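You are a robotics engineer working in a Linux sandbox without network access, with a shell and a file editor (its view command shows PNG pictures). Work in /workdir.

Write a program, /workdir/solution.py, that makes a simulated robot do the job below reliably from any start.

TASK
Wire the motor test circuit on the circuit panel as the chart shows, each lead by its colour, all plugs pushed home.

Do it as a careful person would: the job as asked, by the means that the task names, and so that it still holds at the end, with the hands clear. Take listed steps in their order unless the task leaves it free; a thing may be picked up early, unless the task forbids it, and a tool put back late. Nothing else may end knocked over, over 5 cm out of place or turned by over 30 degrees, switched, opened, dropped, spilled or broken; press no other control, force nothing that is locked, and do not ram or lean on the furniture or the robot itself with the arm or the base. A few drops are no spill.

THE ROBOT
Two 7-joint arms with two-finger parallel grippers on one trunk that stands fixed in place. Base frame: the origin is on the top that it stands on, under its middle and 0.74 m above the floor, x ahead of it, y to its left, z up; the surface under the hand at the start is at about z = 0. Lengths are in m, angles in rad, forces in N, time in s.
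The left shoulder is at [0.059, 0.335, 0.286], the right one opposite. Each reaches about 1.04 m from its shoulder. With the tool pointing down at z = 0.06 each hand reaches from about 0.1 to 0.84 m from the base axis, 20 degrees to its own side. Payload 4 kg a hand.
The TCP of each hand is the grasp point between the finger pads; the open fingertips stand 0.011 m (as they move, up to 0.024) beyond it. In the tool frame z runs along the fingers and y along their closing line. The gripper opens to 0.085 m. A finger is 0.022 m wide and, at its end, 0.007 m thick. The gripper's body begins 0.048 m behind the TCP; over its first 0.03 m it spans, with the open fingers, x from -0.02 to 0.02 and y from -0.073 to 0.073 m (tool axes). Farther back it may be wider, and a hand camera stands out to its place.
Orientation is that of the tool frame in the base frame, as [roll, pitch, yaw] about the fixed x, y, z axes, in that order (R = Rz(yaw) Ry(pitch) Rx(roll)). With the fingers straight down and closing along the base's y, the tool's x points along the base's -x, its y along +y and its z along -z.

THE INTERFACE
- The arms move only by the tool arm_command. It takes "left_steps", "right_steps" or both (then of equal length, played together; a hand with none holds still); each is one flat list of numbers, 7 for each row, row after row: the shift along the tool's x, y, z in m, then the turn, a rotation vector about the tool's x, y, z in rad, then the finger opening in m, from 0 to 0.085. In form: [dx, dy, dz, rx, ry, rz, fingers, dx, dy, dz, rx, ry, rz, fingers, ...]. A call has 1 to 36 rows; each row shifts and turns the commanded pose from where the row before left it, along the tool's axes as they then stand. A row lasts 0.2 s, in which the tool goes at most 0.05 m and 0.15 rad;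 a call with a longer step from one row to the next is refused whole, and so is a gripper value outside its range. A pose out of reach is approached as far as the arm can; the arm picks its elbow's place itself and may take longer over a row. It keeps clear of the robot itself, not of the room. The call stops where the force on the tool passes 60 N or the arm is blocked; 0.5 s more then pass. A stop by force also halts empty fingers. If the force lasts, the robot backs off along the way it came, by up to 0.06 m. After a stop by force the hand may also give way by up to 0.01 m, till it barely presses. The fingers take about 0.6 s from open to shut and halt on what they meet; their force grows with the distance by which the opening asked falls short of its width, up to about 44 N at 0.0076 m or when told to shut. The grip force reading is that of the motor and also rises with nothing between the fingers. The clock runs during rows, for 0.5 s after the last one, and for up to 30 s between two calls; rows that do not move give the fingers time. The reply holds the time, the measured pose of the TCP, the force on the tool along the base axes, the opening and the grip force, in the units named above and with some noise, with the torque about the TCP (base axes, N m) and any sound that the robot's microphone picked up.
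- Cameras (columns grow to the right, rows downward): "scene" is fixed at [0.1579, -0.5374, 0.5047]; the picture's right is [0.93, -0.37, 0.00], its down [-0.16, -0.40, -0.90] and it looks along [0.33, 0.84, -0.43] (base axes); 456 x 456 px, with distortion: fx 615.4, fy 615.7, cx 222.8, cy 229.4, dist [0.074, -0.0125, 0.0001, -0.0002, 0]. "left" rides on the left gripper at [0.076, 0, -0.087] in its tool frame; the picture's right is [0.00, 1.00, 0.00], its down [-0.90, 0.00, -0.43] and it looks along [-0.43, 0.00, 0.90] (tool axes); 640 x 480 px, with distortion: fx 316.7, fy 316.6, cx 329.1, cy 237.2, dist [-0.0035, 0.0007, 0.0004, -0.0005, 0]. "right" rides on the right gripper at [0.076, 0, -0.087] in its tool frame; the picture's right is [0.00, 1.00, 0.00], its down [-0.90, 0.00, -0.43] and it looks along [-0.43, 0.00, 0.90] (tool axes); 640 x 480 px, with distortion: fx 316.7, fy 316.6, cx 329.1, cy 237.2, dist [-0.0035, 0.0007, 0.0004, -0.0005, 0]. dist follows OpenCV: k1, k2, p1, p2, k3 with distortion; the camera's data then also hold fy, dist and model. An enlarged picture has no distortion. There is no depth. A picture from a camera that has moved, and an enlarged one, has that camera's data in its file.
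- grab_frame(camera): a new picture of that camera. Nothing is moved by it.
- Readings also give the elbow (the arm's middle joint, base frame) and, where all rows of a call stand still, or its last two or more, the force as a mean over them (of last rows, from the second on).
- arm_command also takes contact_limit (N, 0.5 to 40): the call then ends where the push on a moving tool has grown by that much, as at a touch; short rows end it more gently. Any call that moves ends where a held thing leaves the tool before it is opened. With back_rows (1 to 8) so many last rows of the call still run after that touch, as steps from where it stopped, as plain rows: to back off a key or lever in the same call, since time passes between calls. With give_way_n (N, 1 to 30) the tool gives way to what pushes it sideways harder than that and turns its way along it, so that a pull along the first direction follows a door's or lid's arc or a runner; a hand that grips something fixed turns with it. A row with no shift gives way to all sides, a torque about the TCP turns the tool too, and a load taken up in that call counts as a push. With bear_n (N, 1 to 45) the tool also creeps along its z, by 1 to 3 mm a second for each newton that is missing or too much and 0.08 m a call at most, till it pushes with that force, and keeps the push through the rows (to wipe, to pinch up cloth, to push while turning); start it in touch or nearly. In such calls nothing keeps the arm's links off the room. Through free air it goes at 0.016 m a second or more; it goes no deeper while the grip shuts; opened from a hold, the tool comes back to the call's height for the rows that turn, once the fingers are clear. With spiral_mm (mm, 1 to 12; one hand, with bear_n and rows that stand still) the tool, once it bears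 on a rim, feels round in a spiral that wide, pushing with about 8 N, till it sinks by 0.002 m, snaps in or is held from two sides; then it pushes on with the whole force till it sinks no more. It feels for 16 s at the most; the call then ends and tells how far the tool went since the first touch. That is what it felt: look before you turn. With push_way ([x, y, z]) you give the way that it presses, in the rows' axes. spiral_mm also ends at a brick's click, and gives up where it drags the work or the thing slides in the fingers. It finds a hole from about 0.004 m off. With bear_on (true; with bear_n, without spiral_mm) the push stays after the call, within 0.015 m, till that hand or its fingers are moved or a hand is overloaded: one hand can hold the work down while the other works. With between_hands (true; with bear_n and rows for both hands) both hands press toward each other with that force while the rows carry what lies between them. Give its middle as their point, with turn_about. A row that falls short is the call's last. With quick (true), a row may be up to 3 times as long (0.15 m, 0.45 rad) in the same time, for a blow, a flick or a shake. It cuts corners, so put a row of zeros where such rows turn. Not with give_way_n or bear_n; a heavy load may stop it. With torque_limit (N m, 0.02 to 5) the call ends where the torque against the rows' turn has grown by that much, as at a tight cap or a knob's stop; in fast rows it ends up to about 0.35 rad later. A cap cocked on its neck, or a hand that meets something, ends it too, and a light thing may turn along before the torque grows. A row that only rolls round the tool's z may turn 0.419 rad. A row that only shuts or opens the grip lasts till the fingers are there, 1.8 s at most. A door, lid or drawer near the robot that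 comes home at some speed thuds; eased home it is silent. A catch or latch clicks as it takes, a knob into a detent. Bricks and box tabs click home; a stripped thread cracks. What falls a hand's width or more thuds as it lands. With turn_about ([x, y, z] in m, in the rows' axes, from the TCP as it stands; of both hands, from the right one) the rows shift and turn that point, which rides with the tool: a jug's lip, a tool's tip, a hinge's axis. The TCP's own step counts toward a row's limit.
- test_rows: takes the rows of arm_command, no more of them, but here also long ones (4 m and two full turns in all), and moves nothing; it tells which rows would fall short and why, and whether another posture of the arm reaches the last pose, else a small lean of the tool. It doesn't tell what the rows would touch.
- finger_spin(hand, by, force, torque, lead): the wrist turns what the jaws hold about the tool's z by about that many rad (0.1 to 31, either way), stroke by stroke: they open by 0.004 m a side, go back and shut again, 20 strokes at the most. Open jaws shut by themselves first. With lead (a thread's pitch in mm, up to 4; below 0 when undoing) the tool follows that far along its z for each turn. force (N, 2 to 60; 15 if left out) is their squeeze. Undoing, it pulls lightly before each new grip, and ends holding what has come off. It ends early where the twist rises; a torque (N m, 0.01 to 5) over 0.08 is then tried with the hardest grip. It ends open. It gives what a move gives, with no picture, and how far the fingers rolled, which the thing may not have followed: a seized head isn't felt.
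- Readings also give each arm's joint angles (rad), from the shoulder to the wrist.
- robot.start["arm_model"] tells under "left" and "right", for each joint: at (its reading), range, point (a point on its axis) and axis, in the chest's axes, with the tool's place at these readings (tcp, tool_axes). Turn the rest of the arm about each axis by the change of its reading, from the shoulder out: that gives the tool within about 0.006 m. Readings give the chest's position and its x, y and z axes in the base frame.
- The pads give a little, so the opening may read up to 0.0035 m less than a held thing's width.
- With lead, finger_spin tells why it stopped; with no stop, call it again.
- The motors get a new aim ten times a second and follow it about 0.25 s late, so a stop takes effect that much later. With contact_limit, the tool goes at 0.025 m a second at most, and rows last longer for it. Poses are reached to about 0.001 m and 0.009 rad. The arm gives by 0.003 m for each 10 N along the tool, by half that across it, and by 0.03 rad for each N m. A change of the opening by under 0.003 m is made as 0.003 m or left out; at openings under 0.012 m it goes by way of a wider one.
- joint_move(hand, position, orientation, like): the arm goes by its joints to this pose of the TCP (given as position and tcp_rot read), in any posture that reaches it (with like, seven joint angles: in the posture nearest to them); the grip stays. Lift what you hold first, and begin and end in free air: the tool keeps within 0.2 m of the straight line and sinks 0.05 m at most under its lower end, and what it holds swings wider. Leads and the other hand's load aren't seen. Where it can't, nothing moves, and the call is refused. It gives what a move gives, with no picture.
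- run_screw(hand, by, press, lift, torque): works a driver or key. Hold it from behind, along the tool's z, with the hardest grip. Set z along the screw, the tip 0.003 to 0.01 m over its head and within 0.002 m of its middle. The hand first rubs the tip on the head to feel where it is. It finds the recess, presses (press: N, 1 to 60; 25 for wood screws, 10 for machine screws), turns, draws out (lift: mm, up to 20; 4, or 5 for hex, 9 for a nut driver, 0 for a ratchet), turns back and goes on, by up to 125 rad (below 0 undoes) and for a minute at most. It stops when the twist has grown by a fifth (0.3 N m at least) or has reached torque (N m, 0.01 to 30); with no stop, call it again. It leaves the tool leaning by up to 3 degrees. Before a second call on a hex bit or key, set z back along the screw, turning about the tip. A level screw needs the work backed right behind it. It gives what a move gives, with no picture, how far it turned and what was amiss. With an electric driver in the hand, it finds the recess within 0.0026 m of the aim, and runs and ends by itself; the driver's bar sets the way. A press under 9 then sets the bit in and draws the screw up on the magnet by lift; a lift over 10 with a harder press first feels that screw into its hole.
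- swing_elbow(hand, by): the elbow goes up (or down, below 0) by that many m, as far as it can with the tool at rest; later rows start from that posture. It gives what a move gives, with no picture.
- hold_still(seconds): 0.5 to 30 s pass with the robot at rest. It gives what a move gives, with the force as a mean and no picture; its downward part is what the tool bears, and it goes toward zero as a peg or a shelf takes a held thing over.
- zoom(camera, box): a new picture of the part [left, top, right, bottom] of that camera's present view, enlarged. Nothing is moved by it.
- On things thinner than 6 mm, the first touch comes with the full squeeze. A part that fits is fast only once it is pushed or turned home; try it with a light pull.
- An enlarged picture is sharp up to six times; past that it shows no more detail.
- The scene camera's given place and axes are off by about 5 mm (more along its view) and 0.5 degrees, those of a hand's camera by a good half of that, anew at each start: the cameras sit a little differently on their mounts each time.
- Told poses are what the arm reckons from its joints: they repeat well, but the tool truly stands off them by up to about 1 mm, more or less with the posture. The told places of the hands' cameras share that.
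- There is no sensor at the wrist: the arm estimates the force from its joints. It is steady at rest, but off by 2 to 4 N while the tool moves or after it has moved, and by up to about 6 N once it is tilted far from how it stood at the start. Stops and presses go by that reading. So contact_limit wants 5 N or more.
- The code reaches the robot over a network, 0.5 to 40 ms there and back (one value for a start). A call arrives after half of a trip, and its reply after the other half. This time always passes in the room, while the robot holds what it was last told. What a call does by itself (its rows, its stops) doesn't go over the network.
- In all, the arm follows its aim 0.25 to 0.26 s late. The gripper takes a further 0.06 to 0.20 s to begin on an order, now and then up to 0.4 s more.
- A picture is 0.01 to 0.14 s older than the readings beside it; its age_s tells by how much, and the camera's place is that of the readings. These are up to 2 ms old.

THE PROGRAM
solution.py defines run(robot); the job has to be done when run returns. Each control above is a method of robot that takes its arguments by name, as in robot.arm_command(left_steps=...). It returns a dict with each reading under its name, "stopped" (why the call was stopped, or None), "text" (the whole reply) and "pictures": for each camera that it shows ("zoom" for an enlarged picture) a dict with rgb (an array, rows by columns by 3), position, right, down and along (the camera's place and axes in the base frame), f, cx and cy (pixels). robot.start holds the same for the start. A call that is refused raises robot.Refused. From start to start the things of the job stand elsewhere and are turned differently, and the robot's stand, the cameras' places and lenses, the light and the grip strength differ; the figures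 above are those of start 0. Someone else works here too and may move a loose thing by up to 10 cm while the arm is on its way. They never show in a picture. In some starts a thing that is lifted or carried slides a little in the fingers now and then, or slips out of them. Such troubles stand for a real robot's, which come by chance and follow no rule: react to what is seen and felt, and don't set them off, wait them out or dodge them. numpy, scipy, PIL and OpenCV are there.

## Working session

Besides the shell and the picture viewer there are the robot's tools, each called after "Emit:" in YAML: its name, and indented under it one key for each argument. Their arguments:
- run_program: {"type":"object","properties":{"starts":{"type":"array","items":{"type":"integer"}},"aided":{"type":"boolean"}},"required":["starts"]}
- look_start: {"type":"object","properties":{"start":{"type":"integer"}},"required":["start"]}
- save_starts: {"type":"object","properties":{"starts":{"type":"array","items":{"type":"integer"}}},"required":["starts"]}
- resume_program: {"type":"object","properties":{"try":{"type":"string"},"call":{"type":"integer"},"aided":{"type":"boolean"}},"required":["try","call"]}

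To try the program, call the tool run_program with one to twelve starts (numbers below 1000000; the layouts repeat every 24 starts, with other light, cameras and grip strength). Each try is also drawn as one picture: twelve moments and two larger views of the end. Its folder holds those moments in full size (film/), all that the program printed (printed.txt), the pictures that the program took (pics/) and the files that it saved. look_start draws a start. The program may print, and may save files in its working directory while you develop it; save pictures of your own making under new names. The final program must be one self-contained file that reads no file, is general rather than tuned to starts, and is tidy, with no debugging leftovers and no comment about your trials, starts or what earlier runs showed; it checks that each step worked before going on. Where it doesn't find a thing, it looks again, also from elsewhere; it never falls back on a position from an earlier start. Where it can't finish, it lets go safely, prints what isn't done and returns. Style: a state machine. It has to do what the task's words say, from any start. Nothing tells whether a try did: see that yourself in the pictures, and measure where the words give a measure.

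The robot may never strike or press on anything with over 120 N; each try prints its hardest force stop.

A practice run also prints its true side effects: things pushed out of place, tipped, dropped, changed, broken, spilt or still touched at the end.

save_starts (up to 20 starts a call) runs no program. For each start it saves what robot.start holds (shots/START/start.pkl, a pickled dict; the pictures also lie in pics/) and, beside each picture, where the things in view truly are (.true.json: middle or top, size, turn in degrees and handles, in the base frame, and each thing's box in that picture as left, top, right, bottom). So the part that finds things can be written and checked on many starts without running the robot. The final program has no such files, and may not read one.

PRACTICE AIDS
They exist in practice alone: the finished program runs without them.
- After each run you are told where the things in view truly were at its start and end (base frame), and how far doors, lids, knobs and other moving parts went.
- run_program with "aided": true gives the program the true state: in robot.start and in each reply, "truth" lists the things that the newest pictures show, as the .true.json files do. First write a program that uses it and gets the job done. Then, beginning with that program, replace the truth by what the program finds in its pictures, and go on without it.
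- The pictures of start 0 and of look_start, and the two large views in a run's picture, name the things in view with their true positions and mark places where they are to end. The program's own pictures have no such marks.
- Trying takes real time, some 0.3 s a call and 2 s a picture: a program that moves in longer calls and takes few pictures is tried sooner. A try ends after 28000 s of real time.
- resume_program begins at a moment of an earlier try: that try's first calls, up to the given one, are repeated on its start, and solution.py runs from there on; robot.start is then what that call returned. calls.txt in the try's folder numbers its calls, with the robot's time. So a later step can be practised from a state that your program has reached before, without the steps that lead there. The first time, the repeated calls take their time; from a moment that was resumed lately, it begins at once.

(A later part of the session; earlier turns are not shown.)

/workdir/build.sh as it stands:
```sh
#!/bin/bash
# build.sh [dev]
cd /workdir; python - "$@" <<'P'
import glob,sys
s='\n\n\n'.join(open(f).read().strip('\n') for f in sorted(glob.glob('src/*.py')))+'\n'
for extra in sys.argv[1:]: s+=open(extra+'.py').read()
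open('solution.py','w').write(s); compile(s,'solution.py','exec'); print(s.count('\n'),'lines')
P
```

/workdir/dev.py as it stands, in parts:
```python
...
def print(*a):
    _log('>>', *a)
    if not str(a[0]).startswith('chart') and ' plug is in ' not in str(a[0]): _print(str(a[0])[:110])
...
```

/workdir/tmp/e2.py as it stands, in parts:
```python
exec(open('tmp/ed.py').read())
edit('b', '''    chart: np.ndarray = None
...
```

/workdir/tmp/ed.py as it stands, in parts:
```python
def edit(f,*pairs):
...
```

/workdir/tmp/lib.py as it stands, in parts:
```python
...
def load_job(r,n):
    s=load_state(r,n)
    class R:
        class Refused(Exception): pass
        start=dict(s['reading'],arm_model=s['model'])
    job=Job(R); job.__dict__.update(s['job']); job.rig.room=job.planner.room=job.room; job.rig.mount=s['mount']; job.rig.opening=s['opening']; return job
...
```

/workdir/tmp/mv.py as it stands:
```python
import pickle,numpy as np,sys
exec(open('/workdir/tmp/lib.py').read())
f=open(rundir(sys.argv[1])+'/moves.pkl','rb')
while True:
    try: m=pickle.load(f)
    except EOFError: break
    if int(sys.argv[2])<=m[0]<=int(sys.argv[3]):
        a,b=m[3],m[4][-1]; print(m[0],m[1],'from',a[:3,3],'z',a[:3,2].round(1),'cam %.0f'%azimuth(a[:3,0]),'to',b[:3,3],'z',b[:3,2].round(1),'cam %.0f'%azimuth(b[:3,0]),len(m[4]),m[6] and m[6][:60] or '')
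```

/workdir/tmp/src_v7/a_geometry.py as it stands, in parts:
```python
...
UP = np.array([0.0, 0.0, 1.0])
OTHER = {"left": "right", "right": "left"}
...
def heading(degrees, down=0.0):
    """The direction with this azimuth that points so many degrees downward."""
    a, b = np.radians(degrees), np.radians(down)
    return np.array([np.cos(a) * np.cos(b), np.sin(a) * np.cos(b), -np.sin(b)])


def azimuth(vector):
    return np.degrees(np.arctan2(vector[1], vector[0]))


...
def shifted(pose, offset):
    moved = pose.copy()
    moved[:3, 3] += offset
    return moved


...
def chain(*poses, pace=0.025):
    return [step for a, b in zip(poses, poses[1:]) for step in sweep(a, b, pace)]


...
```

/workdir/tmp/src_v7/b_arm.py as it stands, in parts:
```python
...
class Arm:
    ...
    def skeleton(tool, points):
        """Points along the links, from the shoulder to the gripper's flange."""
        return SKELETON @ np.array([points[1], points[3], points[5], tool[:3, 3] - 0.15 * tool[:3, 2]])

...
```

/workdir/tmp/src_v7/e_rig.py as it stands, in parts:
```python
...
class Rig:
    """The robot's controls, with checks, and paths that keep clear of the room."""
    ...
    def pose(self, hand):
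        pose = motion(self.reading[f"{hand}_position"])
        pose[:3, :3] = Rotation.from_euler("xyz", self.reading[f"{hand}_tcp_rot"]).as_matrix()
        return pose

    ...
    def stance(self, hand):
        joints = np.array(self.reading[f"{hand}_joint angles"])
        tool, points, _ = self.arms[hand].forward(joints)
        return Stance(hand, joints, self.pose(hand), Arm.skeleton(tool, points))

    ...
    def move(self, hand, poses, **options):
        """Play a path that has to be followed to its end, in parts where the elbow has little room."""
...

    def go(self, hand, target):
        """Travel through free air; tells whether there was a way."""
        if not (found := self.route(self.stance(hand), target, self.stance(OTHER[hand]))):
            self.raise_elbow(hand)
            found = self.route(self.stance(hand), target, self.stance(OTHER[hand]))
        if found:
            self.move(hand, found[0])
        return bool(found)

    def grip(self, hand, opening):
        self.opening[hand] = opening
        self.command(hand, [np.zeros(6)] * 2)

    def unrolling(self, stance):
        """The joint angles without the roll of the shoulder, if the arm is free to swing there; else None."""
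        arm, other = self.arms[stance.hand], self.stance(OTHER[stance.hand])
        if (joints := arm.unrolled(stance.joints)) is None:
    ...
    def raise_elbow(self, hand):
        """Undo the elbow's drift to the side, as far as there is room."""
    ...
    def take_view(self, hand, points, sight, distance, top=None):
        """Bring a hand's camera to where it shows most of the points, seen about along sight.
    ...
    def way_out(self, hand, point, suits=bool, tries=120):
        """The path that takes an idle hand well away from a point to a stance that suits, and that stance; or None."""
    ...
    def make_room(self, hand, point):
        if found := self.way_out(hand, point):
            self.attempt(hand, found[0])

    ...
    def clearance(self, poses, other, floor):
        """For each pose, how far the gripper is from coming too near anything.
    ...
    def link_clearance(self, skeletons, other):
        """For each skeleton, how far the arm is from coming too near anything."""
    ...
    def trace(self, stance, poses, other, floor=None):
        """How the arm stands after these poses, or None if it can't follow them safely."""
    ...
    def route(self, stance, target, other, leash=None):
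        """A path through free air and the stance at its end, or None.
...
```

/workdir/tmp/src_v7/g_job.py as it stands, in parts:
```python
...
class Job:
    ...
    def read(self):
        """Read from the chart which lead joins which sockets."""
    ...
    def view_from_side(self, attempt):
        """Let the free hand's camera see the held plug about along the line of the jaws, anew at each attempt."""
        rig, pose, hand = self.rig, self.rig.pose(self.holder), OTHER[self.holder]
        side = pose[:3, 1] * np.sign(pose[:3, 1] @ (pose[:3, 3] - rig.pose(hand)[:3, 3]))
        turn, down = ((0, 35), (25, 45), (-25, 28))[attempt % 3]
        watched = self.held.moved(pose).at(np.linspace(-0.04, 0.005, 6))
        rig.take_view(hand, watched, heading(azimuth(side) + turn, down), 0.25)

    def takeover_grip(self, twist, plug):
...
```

Emit:
resume_program:
  try: "runs/032_start95"
  call: 328
  aided: true

```text
start 95: the program ran to its end; ended at 656 s after 21 calls; force stops 0; side effects: cp red b is still touched; picture: runs/033_start95/film.png
truly, at the start (base frame, m): red patch lead middle [0.403, 0.389, 0.002]; red plug middle [0.3, 0.349, 0.006], turned -60.0 degrees; red plug middle [0.317, 0.32, 0.006], turned -60.0 degrees; yellow patch lead middle [0.436, 0.254, 0.002]; yellow plug middle [0.326, 0.263, 0.006], turned -86.0 degrees; yellow plug middle [0.328, 0.229, 0.006], turned -85.0 degrees; blue patch lead middle [0.33, 0.199, 0.002]; blue plug middle [0.219, 0.192, 0.006], turned -78.0 degrees; blue plug middle [0.227, 0.159, 0.006], turned -78.0 degrees; green patch lead middle [0.469, 0.096, 0.002]; green plug middle [0.361, 0.122, 0.006], turned -95.0 degrees; green plug middle [0.359, 0.088, 0.006], turned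 -95.0 degrees; circuit panel middle [0.261, -0.098, 0.028], turned -88.0 degrees; wiring chart middle [0.547, -0.183, 0.133], turned -91.0 degrees
truly, at the end (base frame, m): red patch lead middle [0.332, 0.079, 0.192]; red plug middle [0.289, 0.005, 0.05], turned -52.0 degrees; red plug middle [0.36, 0.152, 0.218], turned -6.0 degrees; yellow patch lead middle [0.271, -0.083, 0.08]; yellow plug middle [0.2, -0.083, 0.05], turned 1.0 degrees; yellow plug middle [0.292, -0.081, 0.05], turned -105.0 degrees; blue patch lead middle [0.145, -0.155, 0.116]; blue plug middle [0.202, -0.169, 0.05], turned -38.0 degrees; blue plug middle [0.201, -0.117, 0.05], turned 82.0 degrees; green patch lead middle [0.465, 0.093, 0.002]; green plug middle [0.359, 0.117, 0.006], turned -96.0 degrees; green plug middle [0.352, 0.082, 0.006], turned -89.0 degrees; circuit panel middle [0.261, -0.098, 0.028], turned -88.0 degrees; wiring chart middle [0.547, -0.183, 0.133], turned -91.0 degrees
[0.36  0.17  0.227] [0.318 0.033 0.218]
[0.323 0.041 0.225] [ 0.9  0.7 -1.6] [ 0.  -0.4 -0.8] None
[0.33  0.057 0.238] [-0.8  1.9 -1.7] [ 0.  -0.1 -0.9] None
[0.339 0.074 0.25 ] [-0.6  1.4 -2.6] [ 0.1  0.  -0.9] None
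[0.347 0.09  0.262] [-0.4  1.8 -3.9] [ 0.3  0.2 -0.4] None
[0.356 0.106 0.276] [-1.5 -0.1 -6.2] [1.1 0.3 1.9] None
[0.36  0.115 0.281] [ 0.1 -1.2 -4.8] [0.8 1.1 1.8] None
```

```bash
cd /workdir && ls runs/033_start95/pics | grep png; python - <<'E'
import cv2,glob,numpy as np
fs=sorted(glob.glob('runs/033_start95/pics/*.png'))
ims=[cv2.resize(cv2.imread(f),(480,360)) for f in fs[-12:]]
while len(ims)%4: ims.append(ims[0]*0)
cv2.imwrite('tmp/a.png',np.vstack([np.hstack(ims[i:i+4]) for i in range(0,len(ims),4)]))
E
```

```text
375_scene.png
376_right.png
377_left.png
379_scene.png
380_right.png
382_scene.png
383_right.png
385_scene.png
386_right.png
388_scene.png
389_right.png
391_scene.png
392_right.png
394_scene.png
395_right.png
```

View /workdir/tmp/a.png

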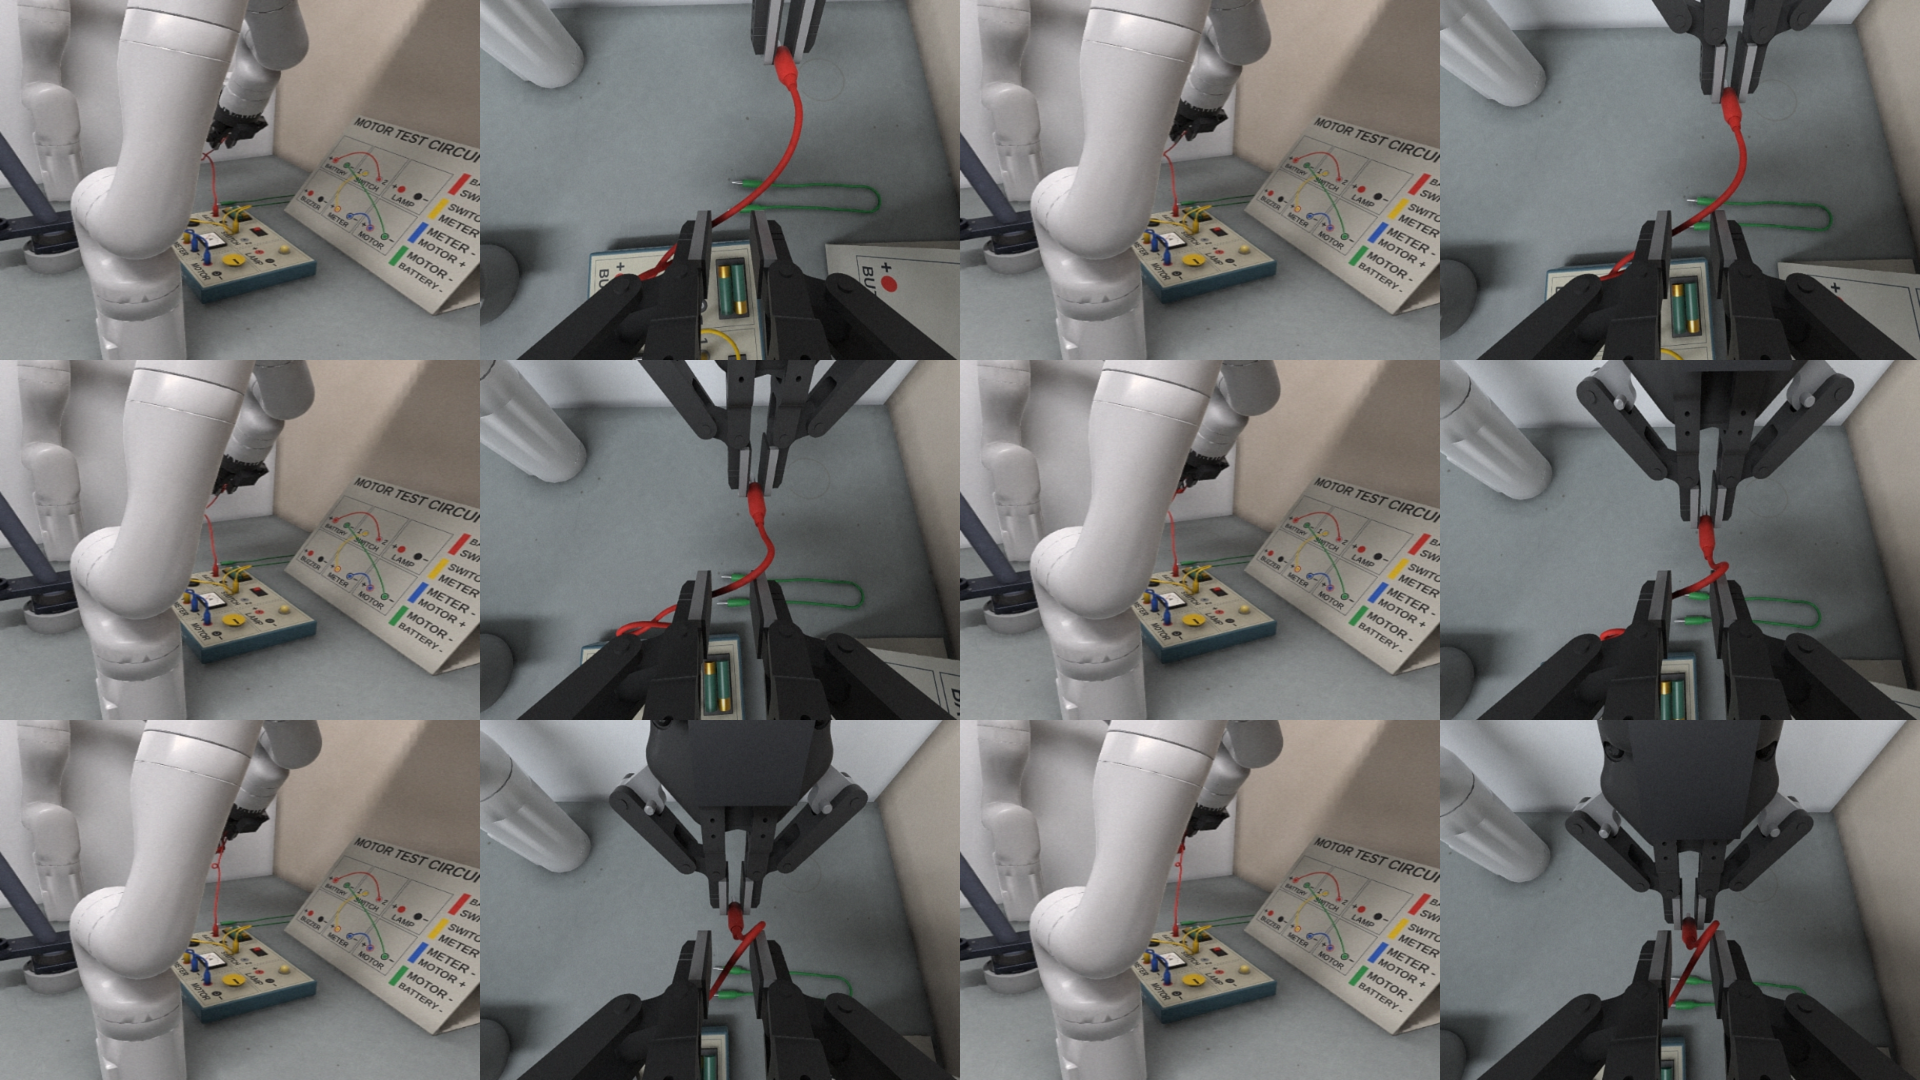

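```bash
cd /workdir && grep -n "\.go(" src/*.py; sed -n 140,274p src/f_plans.py; cat tmp/rv.py; awk '/^INSERT #137/{p=1} p{print; n++} n>24{exit}' runs/032_start76/log.txt
```

```text
src/g_job.py:429:            if not rig.go(taker, rig.pose(giver) @ meeting.takeover.pose(self.held) @ APPROACH):
        ahead[2] = SLEEVE / 2 + FACE * (plug.front[2] > FACE)
        start = Pinch(pinch.hand, pinch.side, pinch.lean, 0, 0, BITE).pose(Plug(ahead, axis), self.room)
        for length in (0.05, 0.035, 0.022) if start is not None else ():
            stroke = [start, *sweep(start, shifted(start, -length * axis), 0.005)]
            path = chain(stance.pose, start @ HOVER, start, stroke[-1], stroke[-1] @ HOVER, pace=0.02)
            if plug_clearance(path, seated) > 0.002 and self.rig.trace(stance, path, other):
                return stroke
        return None

    def upright(self, held, socket, height, camera):
        """The tool's pose that holds a plug's front face so high over a socket, its camera at an azimuth."""
        wanted = frame(self.room.socket(socket) + height * UP, -UP, heading(camera))
        return wanted @ inverse(frame(held.front, held.axis, heading(0)))

    def insertion(self, stance, held, socket, seated, other, leash, tried=()):
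        """The path to over a socket and the camera's azimuth there, or None.

        The cord leaves the fingers opposite the camera. It should go off the panel, toward the
        rest of the lead if that still lies beside the panel, and not wind round the hand.
        """
        def cost(camera):
            top = self.upright(held, socket, 0.075, camera)
            return (abs(camera - best) + 20 * (round(camera - best) % 30 > 0)
                    + 3 * (max(winding([top], leash[0]) - 95, 0) if leash else 0)
                    + 500 * sum(angle_between(heading(camera), heading(old)) < 45 for old in tried))

        outward = (0 if leash else -1, np.sign(SOCKETS[socket][1]), 0)
        best, wound = azimuth(-self.room.panel[:3, :3] @ outward), None
        for camera in sorted(best + np.arange(-165, 181, 15), key=cost):
            top, home = (self.upright(held, socket, height, camera) for height in (0.075, 0))
            if not self.rig.arms[stance.hand].within_reach(home) or plug_clearance([home], seated) < 0.002:
                continue
            found = self.rig.route(stance, top, other, leash)
            if found and self.rig.trace(found[1], chain(top, home, home @ HOVER), other):
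                if not leash or winding([stance.pose, *found[0]], leash[0]) < 185:
                    return found[0], camera
                wound = wound or (found[0], camera)
        return wound

    def stroke(self, held, socket, camera, way, distance, seated):
        """The poses that draw the pin that way over a socket, just clear of the face, from before a cord on."""
        poses, low = [], self.upright(held, socket, PIN + 0.0014, camera)
        for reach in np.arange(distance - 0.0055, 0.026, 0.002):
            pose, pin = shifted(low, reach * way), self.room.socket(socket) + reach * way + 0.007 * UP
            if (self.room.ground_distance(pin[None])[0] < 0.004 or plug_clearance([pose], seated) < MM
                    or any(np.linalg.norm(pin - plug.front) < 0.016 for plug in seated)):
                break
            poses.append(pose)
        return poses

    def meeting_frames(self, giver):
        """Plug frames for a handover, with x toward the taker's camera, and their costs."""
        edge = place(self.room.panel, (-PANEL_HALF[0], 0, 0))[1]
        sign = 1 if giver == "left" else -1
        x, y, z, turn, pitch, roll = np.array(list(itertools.product(
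            (0.28, 0.32, 0.36, 0.40, 0.44), np.arange(-0.24, 0.121, 0.04), (0.17, 0.21),
            (-45, -20, 0, 20, 45), (10, 25, 40), (-45, -22, 0, 22, 45)))).T
        frames = np.tile(np.eye(4), (len(x), 1, 1))
        angles = np.column_stack([90 * sign + turn, 90 + pitch, 180 + roll])
        frames[:, :3, :3] = Rotation.from_euler("ZYZ", angles, degrees=True).as_matrix()
        frames[:, :3, 3] = np.column_stack([x, edge + y, z])
        costs = (4 * np.abs(x - 0.36) + 2.5 * np.abs(y - 0.12) + 4 * (z - 0.17) + np.abs(turn) / 100
                 + np.abs(pitch - 25) / 100 + np.abs(roll) / 200)
        return frames, costs

    def meeting(self, giver, held, taker, socket, seated, leash, takeovers=TAKEOVERS):
        """A handover, from the stances giver and taker, after which the plug can go into its socket."""
        rig, options = self.rig, []
        frames, costs = self.meeting_frames(giver.hand)
        costs += 0.15 * np.random.default_rng(0).random(len(costs))
        if leash:
            costs[np.linalg.norm(frames[:, :3, 3] - leash[0], axis=1) > leash[1]] = np.inf
        for takeover in takeovers:
            if (grip := takeover.pose(held)) is None:
                continue
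            gives = frames @ inverse(takeover.plug_frame(held))
            total, fit = costs + takeover.cost, np.isfinite(costs)
            for hand, poses in ((giver.hand, gives), (giver.hand, gives @ HOVER),
                                (taker.hand, gives @ grip), (taker.hand, gives @ grip @ APPROACH)):
                wrists = poses[:, :3, 3] - 0.31 * poses[:, :3, 2]
                fit &= rig.arms[hand].within_reach(poses) & (self.room.side_distance(wrists) > 0.07)
                fit &= poses[:, 2, 2] < -0.25
                total += np.maximum(poses[:, 2, 2] + 0.65, 0)
            best = np.flatnonzero(fit)[np.argsort(total[fit])][:400]
            for rank, index in enumerate(best[np.unique(np.geomspace(1, len(best), 24).astype(int) - 1)]
                                         if len(best) else []):
                options.append((total[index] + 0.03 * rank, gives[index], grip, takeover))
        for _, give, grip, takeover in sorted(options, key=lambda option: option[0])[:60]:
            take = give @ grip
            if rig.clearance([give, take], None, 0.1).min() < 0:
                continue
            path, giving = rig.route(giver, give, taker, leash) or (None, None)
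            near = giving and rig.route(taker, take @ APPROACH, giving)
            taking = near and rig.trace(near[1], chain(take @ APPROACH, take), giving)
            gone = taking and rig.trace(giving, chain(give, give @ HOVER), taking)
            if gone and self.insertion(taking, held.moved(inverse(grip)), socket, seated, gone, leash):
                return Meeting(path, takeover)
        return None

    def laying(self, stance, held, other, others, leash, avoid):
        """The path to over a free place where a held plug is easy to take, and the pose that lays it there."""
        rig = self.rig
        edge = place(self.room.panel, (-PANEL_HALF[0], 0, 0))[1]
        now, options = held.moved(stance.pose), []
        for x, y, yaw in itertools.product(np.arange(0.24, 0.47, 0.03), edge + np.arange(0.05, 0.25, 0.03),
                                           range(0, 360, 30)):
            plug = Plug(np.array([x, y, SLEEVE / 2 + MM]), heading(yaw))
            if leash and np.linalg.norm(plug.at(PLUG_BODY) - leash[0]) > leash[1] - 0.02:
                continue
            away = unit((plug.front - leash[0]) * (1, 1, 0)) if leash else heading(135)
            space = min([np.linalg.norm(plug.middle - each.middle) for each in [*others, *avoid]] + [0.07])
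            options.append((angle_between(plug.axis, away) / 120 + angle_between(plug.axis, now.axis) / 300
                            + 3 * abs(x - 0.36) + 2 * abs(y - edge - 0.14) - 25 * space, plug))
        options = [plug for _, plug in sorted(options, key=lambda option: option[0]) if self.is_handy(plug)][:40]
        poses = []
        for pitch, plug, side in itertools.product((0, 15, 30, 50, 75), options, (1, -1)):
            rise = max((PIN * np.sin(np.radians(pitch)) - 0.003), 0)
            wanted = frame(plug.front + rise * UP, heading(azimuth(plug.axis), pitch), np.cross(UP, plug.axis))
            poses.append(wanted @ inverse(frame(held.front, held.axis, np.array([0, side, 0]))))
        lowest = now.ends[now.ends[:, 2].argmin()]
        poses += [shifted(stance.pose, plug.front + rise * UP - lowest) for rise in (0, 0.02) for plug in options]
        for pose in poses:
            if pose[2, 2] > -0.4 or rig.clearance([pose], other, None) < 0 or plug_clearance([pose], others) < 0:
                continue
            top = raised(pose @ HOVER)
            found = rig.route(stance, top, other, leash)
            if found and rig.trace(found[1], chain(top, pose, pose @ HOVER), other):
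                return found[0], pose
        return None

    def is_handy(self, plug):
        """Whether the left hand can take a plug that lies so, with its tool upright."""
        grip = frame(plug.front + 0.02 * UP, -UP, plug.axis)
        return (self.rig.arms["left"].within_reach(np.array([grip, shifted(grip, 0.02 * heading(180))])).all()
                and self.room.side_distance(plug.front[None] + 0.1 * UP)[0] > 0.11)
exec(open('/workdir/tmp/lib.py').read())
# rv.py cols scale run:start a-b c ... [run:start ...]
ims=[]
for a in sys.argv[3:]:
    if ':' in a: r=a; continue
    lo,hi=(a.split('-')*2)[:2]
    ims+=[draw(load_view(r,n)) for n in numbers(r) if int(lo)<=n<=int(hi)]
sheet(ims,int(sys.argv[1]),float(sys.argv[2]))
INSERT #137 t=273
   panel [274.3 -94.5] -101.2
   no view right
   held not seen
   panel [274.1 -94.6] -101.2
   no view right
   held not seen
   panel [274.1 -94.5] -101.1
   no view right
   held not seen
   panel [273.9 -94.5] -101.1
   no view right
   held not seen
   panel [274.  -94.6] -101.1
   no view right
   held not seen
   cpu 7
>> insert: the yellow plug did not go into SWITCH 1
RECOVER #157 t=286
   panel [274.1 -94.7] -101.1
LAY_DOWN #159 t=289
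WATCH #164 t=308
   panel [273.8 -95.4] -101.1
   yellow SWITCH 1 [0.305 0.171 0.006] az 144 el 0 m 0.60 ('left', 1, 0, 0, 0, 0.007) True {'r': 2, 'y': 2, 'g': 2}
APPROACH #170 t=325
```

```bash
cd /workdir && export OMP_NUM_THREADS=1 OPENBLAS_NUM_THREADS=1; python tmp/rv.py 6 0.5 032:76 137-150 032:69 172-183 032:69 345-358 032:41 154-170
```

```text
(no output)
```

View /workdir/tmp/a.png

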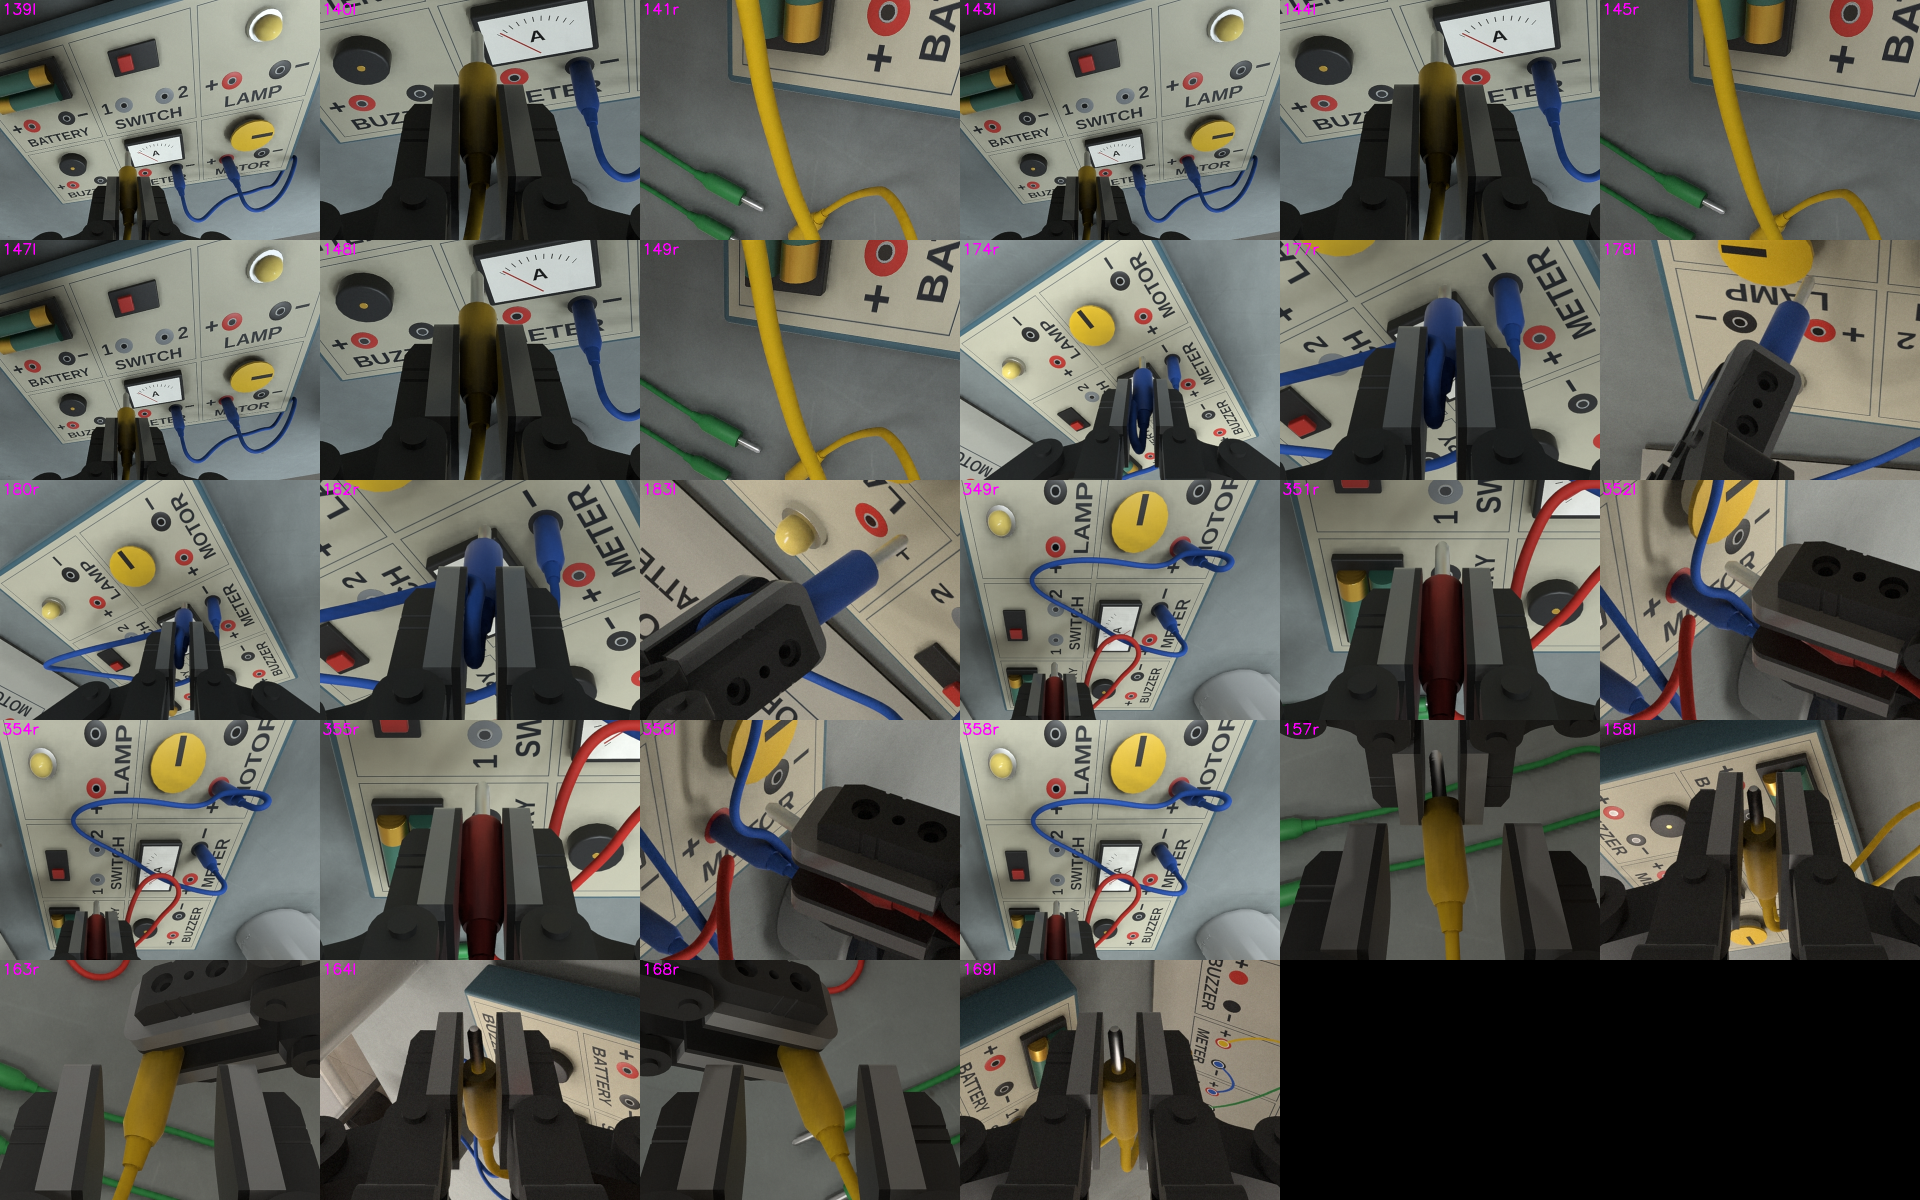

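```bash
cd /workdir && export OMP_NUM_THREADS=1 OPENBLAS_NUM_THREADS=1; python tmp/mv.py 032:76 125 160; cat > tmp/t71.py <<'E'
exec(open('/workdir/tmp/lib.py').read())
job=load_job('032:76',157); rig=job.rig
for h in OTHER: print(h, rig.pose(h)[:3,3], rig.pose(h)[:3,2], rig.pose(h)[:3,0], rig.stance(h).joints)
print(job.room.walls, job.room.chart[:3,3])
st=rig.stance('right'); o=rig.stance('left')
print(rig.clearance([st.pose],o,0.11), rig.link_clearance(st.skeleton[None],o))
n=[0,0]
r0=Rig.route
def r(self,*a,**k):
    x=r0(self,*a,**k); n[0]+=1; n[1]+=bool(x); return x
Rig.route=r
Rig.attempt=lambda s,h,p: print('go',p[-1][:3,3]) or True
for a in range(3):
    job.view_from_side(a); print(n)
print(rig.way_out('right',rig.pose('left')[:3,3]) is not None)
E
python tmp/t71.py
```

```text
126 right from [0.415 0.23  0.026] z [ 0. -0. -1.] cam -166 to [0.415 0.231 0.16 ] z [-0. -0. -1.] cam -165 10 
127 right from [0.415 0.231 0.16 ] z [ 0. -0. -1.] cam -166 to [0.347 0.068 0.183] z [ 0.6  0.3 -0.7] cam -90 20 
129 left from [0.201 0.132 0.42 ] z [-0.3 -0.  -1. ] cam 90 to [0.377 0.123 0.238] z [-0.1 -0.7 -0.7] cam -62 38 
133 left from [0.366 0.114 0.201] z [-0.1 -0.7 -0.7] cam -63 to [0.363 0.107 0.191] z [-0.1 -0.7 -0.7] cam -62 5 
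137 right from [0.348 0.068 0.182] z [ 0.6  0.3 -0.7] cam -90 to [0.305 0.044 0.232] z [ 0.6  0.3 -0.7] cam -90 5 
138 left from [0.364 0.108 0.191] z [-0.1 -0.7 -0.7] cam -62 to [ 0.315 -0.088  0.15 ] z [-0.3  0.1 -0.9] cam -26 20 
160 left from [ 0.315 -0.087  0.15 ] z [-0.3  0.1 -0.9] cam -26 to [0.362 0.143 0.16 ] z [-0.6  0.3 -0.8] cam 150 27 
left [ 0.315 -0.087  0.15 ] [-0.303  0.149 -0.941] [ 0.845 -0.415 -0.337] [ 1.147  0.812  0.44   1.257 -0.422  1.482 -0.209]
right [0.304 0.044 0.232] [ 0.615  0.338 -0.713] [ 0.003 -0.905 -0.426] [ 1.267  0.195 -0.117  2.278  1.419  0.597  1.976]
{'left': (array([ 0.,  1., -0.]), np.float64(0.4451177993888865)), 'back': (array([ 1.,  0., -0.]), np.float64(0.6670000000000001))} [ 0.446 -0.22   0.   ]
[0.01] [0.031]
[121, 0]
[296, 0]
[325, 0]
True
```

```bash
cd /workdir && cat tmp/ed.py && python - <<'E'
exec(open('tmp/ed.py').read())
edit('e', ('    def go(self, hand, target):', '    def grip(self, hand, opening):'), '''    def go(self, hand, target):
        """Travel through free air, from above if there is room, so as not to catch a cord from below.

        Tells whether there was a way.
        """
        for rise in (0.05, 0, 0.05, 0):
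            above, other = shifted(target, rise * UP), self.stance(OTHER[hand])
            found, descent = self.route(self.stance(hand), above, other), chain(above, target, pace=0.02)
            if found and self.trace(found[1], descent, other):
                self.move(hand, found[0] + descent)
                return True
            if not rise:
                self.raise_elbow(hand)
        return False

''')
edit('g', '''        rig.take_view(hand, watched, heading(azimuth(side) + turn, down), 0.25)
''', '''        if not rig.take_view(hand, watched, sight := heading(azimuth(side) + turn, down), 0.25):
            rig.make_room(hand, pose[:3, 3])
            rig.take_view(hand, watched, sight, 0.25)
''')
E
cat src/a_geometry.py; awk 'length>120{print FILENAME": "FNR": "length}' src/*.py
```

```text
def edit(f,*pairs):
    f=__import__('glob').glob('/workdir/src/'+f+'*')[0] if len(f)==1 else f
    s=open(f).read()
    for a,b in zip(pairs[::2],pairs[1::2]):
        if isinstance(a,tuple):
            i=s.index(a[0]); j=s.index(a[1],i) if a[1] else len(s); s=s[:i]+b+s[j:]
        else:
            assert s.count(a)==1,(f,a,s.count(a)); s=s.replace(a,b)
    open(f,'w').write(s)
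"""Wire the motor test circuit as the chart shows.

A plug lies flat but has to go in upright, so one hand picks it up by the front of
its sleeve, and the other takes it over from behind and pushes it into its socket.
"""
import contextlib
import functools
import heapq
import itertools
from dataclasses import dataclass, field

import cv2
import numpy as np
from scipy.optimize import least_squares
from scipy.spatial.distance import cdist
from scipy.spatial.transform import Rotation

MM = 0.001
UP = np.array([0.0, 0.0, 1.0])
OTHER = {"left": "right", "right": "left"}

# The panel, in its own axes: x to its right, y to its far edge, z up from the table.
PANEL_HALF = np.array([0.136, 0.099])
FACE = 0.040
PARTS = ("BATTERY", "SWITCH", "LAMP", "BUZZER", "METER", "MOTOR")
SOCKETS = {
    f"{part} {('12' if part == 'SWITCH' else '+-')[pole]}": np.array(
        [0.0861 * (index % 3 - 1) + 0.034 * (pole - 0.5), (0.031, -0.061)[index // 3], FACE])
    for index, part in enumerate(PARTS) for pole in (0, 1)}
COLLAR = 0.0075
# Middle and half size of the part that belongs to each pair of sockets.
PART_PLACES = MM * np.array([(-86, 68, 30, 17), (0, 68, 16, 10), (86, 68, 8, 8),
                             (-86, -24, 13, 13), (0, -24, 27, 18), (86, -24, 17, 17)])

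# The chart is a leaning card with a drawing of the panel; its origin is under its middle.
CHART_WIDTH, CHART_LENGTH, CHART_SLOPE = 0.42, 0.30, np.radians(62)
DRAWING_MIDDLE, DRAWING_SCALE = np.array([-0.0592, 0.1442, 0]), 1.106

PIN, PLUG_BODY, SLEEVE = 0.016, 0.035, 0.011
FINGERTIP = 0.024


class Trouble(Exception):
    """A step did not work."""


# ---------------------------------------------------------------- geometry

def unit(vector):
    return vector / np.linalg.norm(vector, axis=-1, keepdims=True)


def heading(degrees, down=0.0):
    """The direction with this azimuth that points so many degrees downward."""
    a, b = np.radians(degrees), np.radians(down)
    return np.array([np.cos(a) * np.cos(b), np.sin(a) * np.cos(b), -np.sin(b)])


def azimuth(vector):
    return np.degrees(np.arctan2(vector[1], vector[0]))


def angle_between(a, b):
    return np.degrees(np.arccos(np.clip(unit(a) @ unit(b), -1, 1)))


def rotate(vector, axis, degrees):
    return Rotation.from_rotvec(np.radians(degrees) * axis).apply(vector)


def across(vector, axis):
    """The direction at right angles to axis that is nearest to vector."""
    return unit(vector - axis * (axis @ vector) + 1e-9)


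def frame(origin, z, x):
    """The pose at origin with this z axis, and with its x axis as near to x as it can be."""
    z = unit(np.asarray(z, float))
    x = across(x, z)
    pose = np.eye(4)
    pose[:3] = np.column_stack([x, np.cross(z, x), z, origin])
    return pose


def motion(shift=(0, 0, 0), turn=(0, 0, 0)):
    pose = np.eye(4)
    pose[:3, :3] = cv2.Rodrigues(np.asarray(turn, float))[0]
    pose[:3, 3] = shift
    return pose


def on_table(x, y, yaw):
    return motion((x, y, 0), (0, 0, yaw))


def shifted(pose, offset):
    moved = pose.copy()
    moved[:3, 3] += offset
    return moved


def inverse(pose):
    return np.linalg.inv(pose)


def place(pose, points):
    return np.asarray(points) @ pose[:3, :3].T + pose[:3, 3]


def turn_of(matrix):
    return Rotation.from_matrix(matrix).as_rotvec()


def gap(a, b):
    """Distance and angle (rad) between two poses."""
    cosine = (np.trace(a[:3, :3].T @ b[:3, :3]) - 1) / 2
    return np.linalg.norm(a[:3, 3] - b[:3, 3]), np.arccos(np.clip(cosine, -1, 1))


def box_distance(points, boxes):
    """Signed distance from each point to the nearest of the boxes, given as (low, high)."""
    x, y, z = (np.abs(points[..., axis, None] - boxes[:, :, axis].mean(1)) - np.ptp(boxes[:, :, axis], axis=1) / 2
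               for axis in range(3))
    outside = np.sqrt(np.maximum(x, 0) ** 2 + np.maximum(y, 0) ** 2 + np.maximum(z, 0) ** 2)
    return (outside + np.minimum(np.maximum(np.maximum(x, y), z), 0)).min(-1)


def segment_distance(points, a, b):
    share = np.clip((points - a) @ (b - a) / ((b - a) @ (b - a)), 0, 1)
    return np.linalg.norm(points - a - share[..., None] * (b - a), axis=-1)


def box_points(boxes, spacing):
    """Points along the edges of the boxes."""
    found = []
    for low, high in boxes:
        counts = np.ceil((high - low) / spacing).astype(int) + 1
        grid = np.stack(np.meshgrid(*map(np.linspace, low, high, counts)), -1).reshape(-1, 3)
        found.append(grid[(np.isclose(grid, low) | np.isclose(grid, high)).sum(1) >= 2])
    return np.vstack(found)


def tilt_and_yaw(pose):
    """A tool's orientation as a tilt from straight down, and a yaw before that tilt."""
    z = pose[:3, 2]
    axis = np.cross(-UP, z)
    tilt = axis * np.arctan2(np.linalg.norm(axis), -z[2]) / max(np.linalg.norm(axis), 1e-9)
    return tilt, np.radians(azimuth(Rotation.from_rotvec(-tilt).apply(pose[:3, 0])))


def sweep(start, end, pace=0.04, long_way=False):
    """Poses, one for each row, that lead straight from start to end and ease in and out."""
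    (tilt0, yaw0), (tilt1, yaw1) = tilt_and_yaw(start), tilt_and_yaw(end)
    yaw = (yaw1 - yaw0 + np.pi) % (2 * np.pi) - np.pi
    if long_way:
        yaw -= np.copysign(2 * np.pi, yaw)
    rows = max(gap(start, end)[0] / pace, np.hypot(yaw, np.linalg.norm(tilt1 - tilt0)) / 0.125)
    steps = np.r_[0.5, np.ones(int(rows)), 0.5] if rows > 1 else np.ones(1)
    share = (np.cumsum(steps) / steps.sum())[:, None]
    turns = (Rotation.from_rotvec(tilt0 + share * (tilt1 - tilt0))
             * Rotation.from_rotvec((yaw0 + share * yaw) * UP))
    poses = np.tile(np.eye(4), (len(share), 1, 1))
    poses[:, :3, :3] = turns.as_matrix() @ np.diag([1.0, -1.0, -1.0])
    poses[:, :3, 3] = start[:3, 3] + share * (end[:3, 3] - start[:3, 3])
    return list(poses)


def chain(*poses, pace=0.025):
    return [step for a, b in zip(poses, poses[1:]) for step in sweep(a, b, pace)]


def climb(score, start, spread, rounds=12, crowd=120):
    """The parameters near start at which score, a function of many of them at once, is highest."""
    noise = np.random.default_rng(0).standard_normal((rounds, crowd // 2, len(start)))
    middle, cover = np.array(start, float), np.diag(np.square(spread))
    for draws in noise:
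        steps = np.vstack([draws, -draws]) @ np.linalg.cholesky(cover).T
        best = steps[np.argsort(-score(middle + steps))[:crowd // 7]]
        middle = middle + best.mean(0)
        cover = 0.8 * best.T @ best / len(best) + 0.2 * cover
    return middle
```

```bash
cd /workdir && ./build.sh dev
```

```text
2583 lines
```

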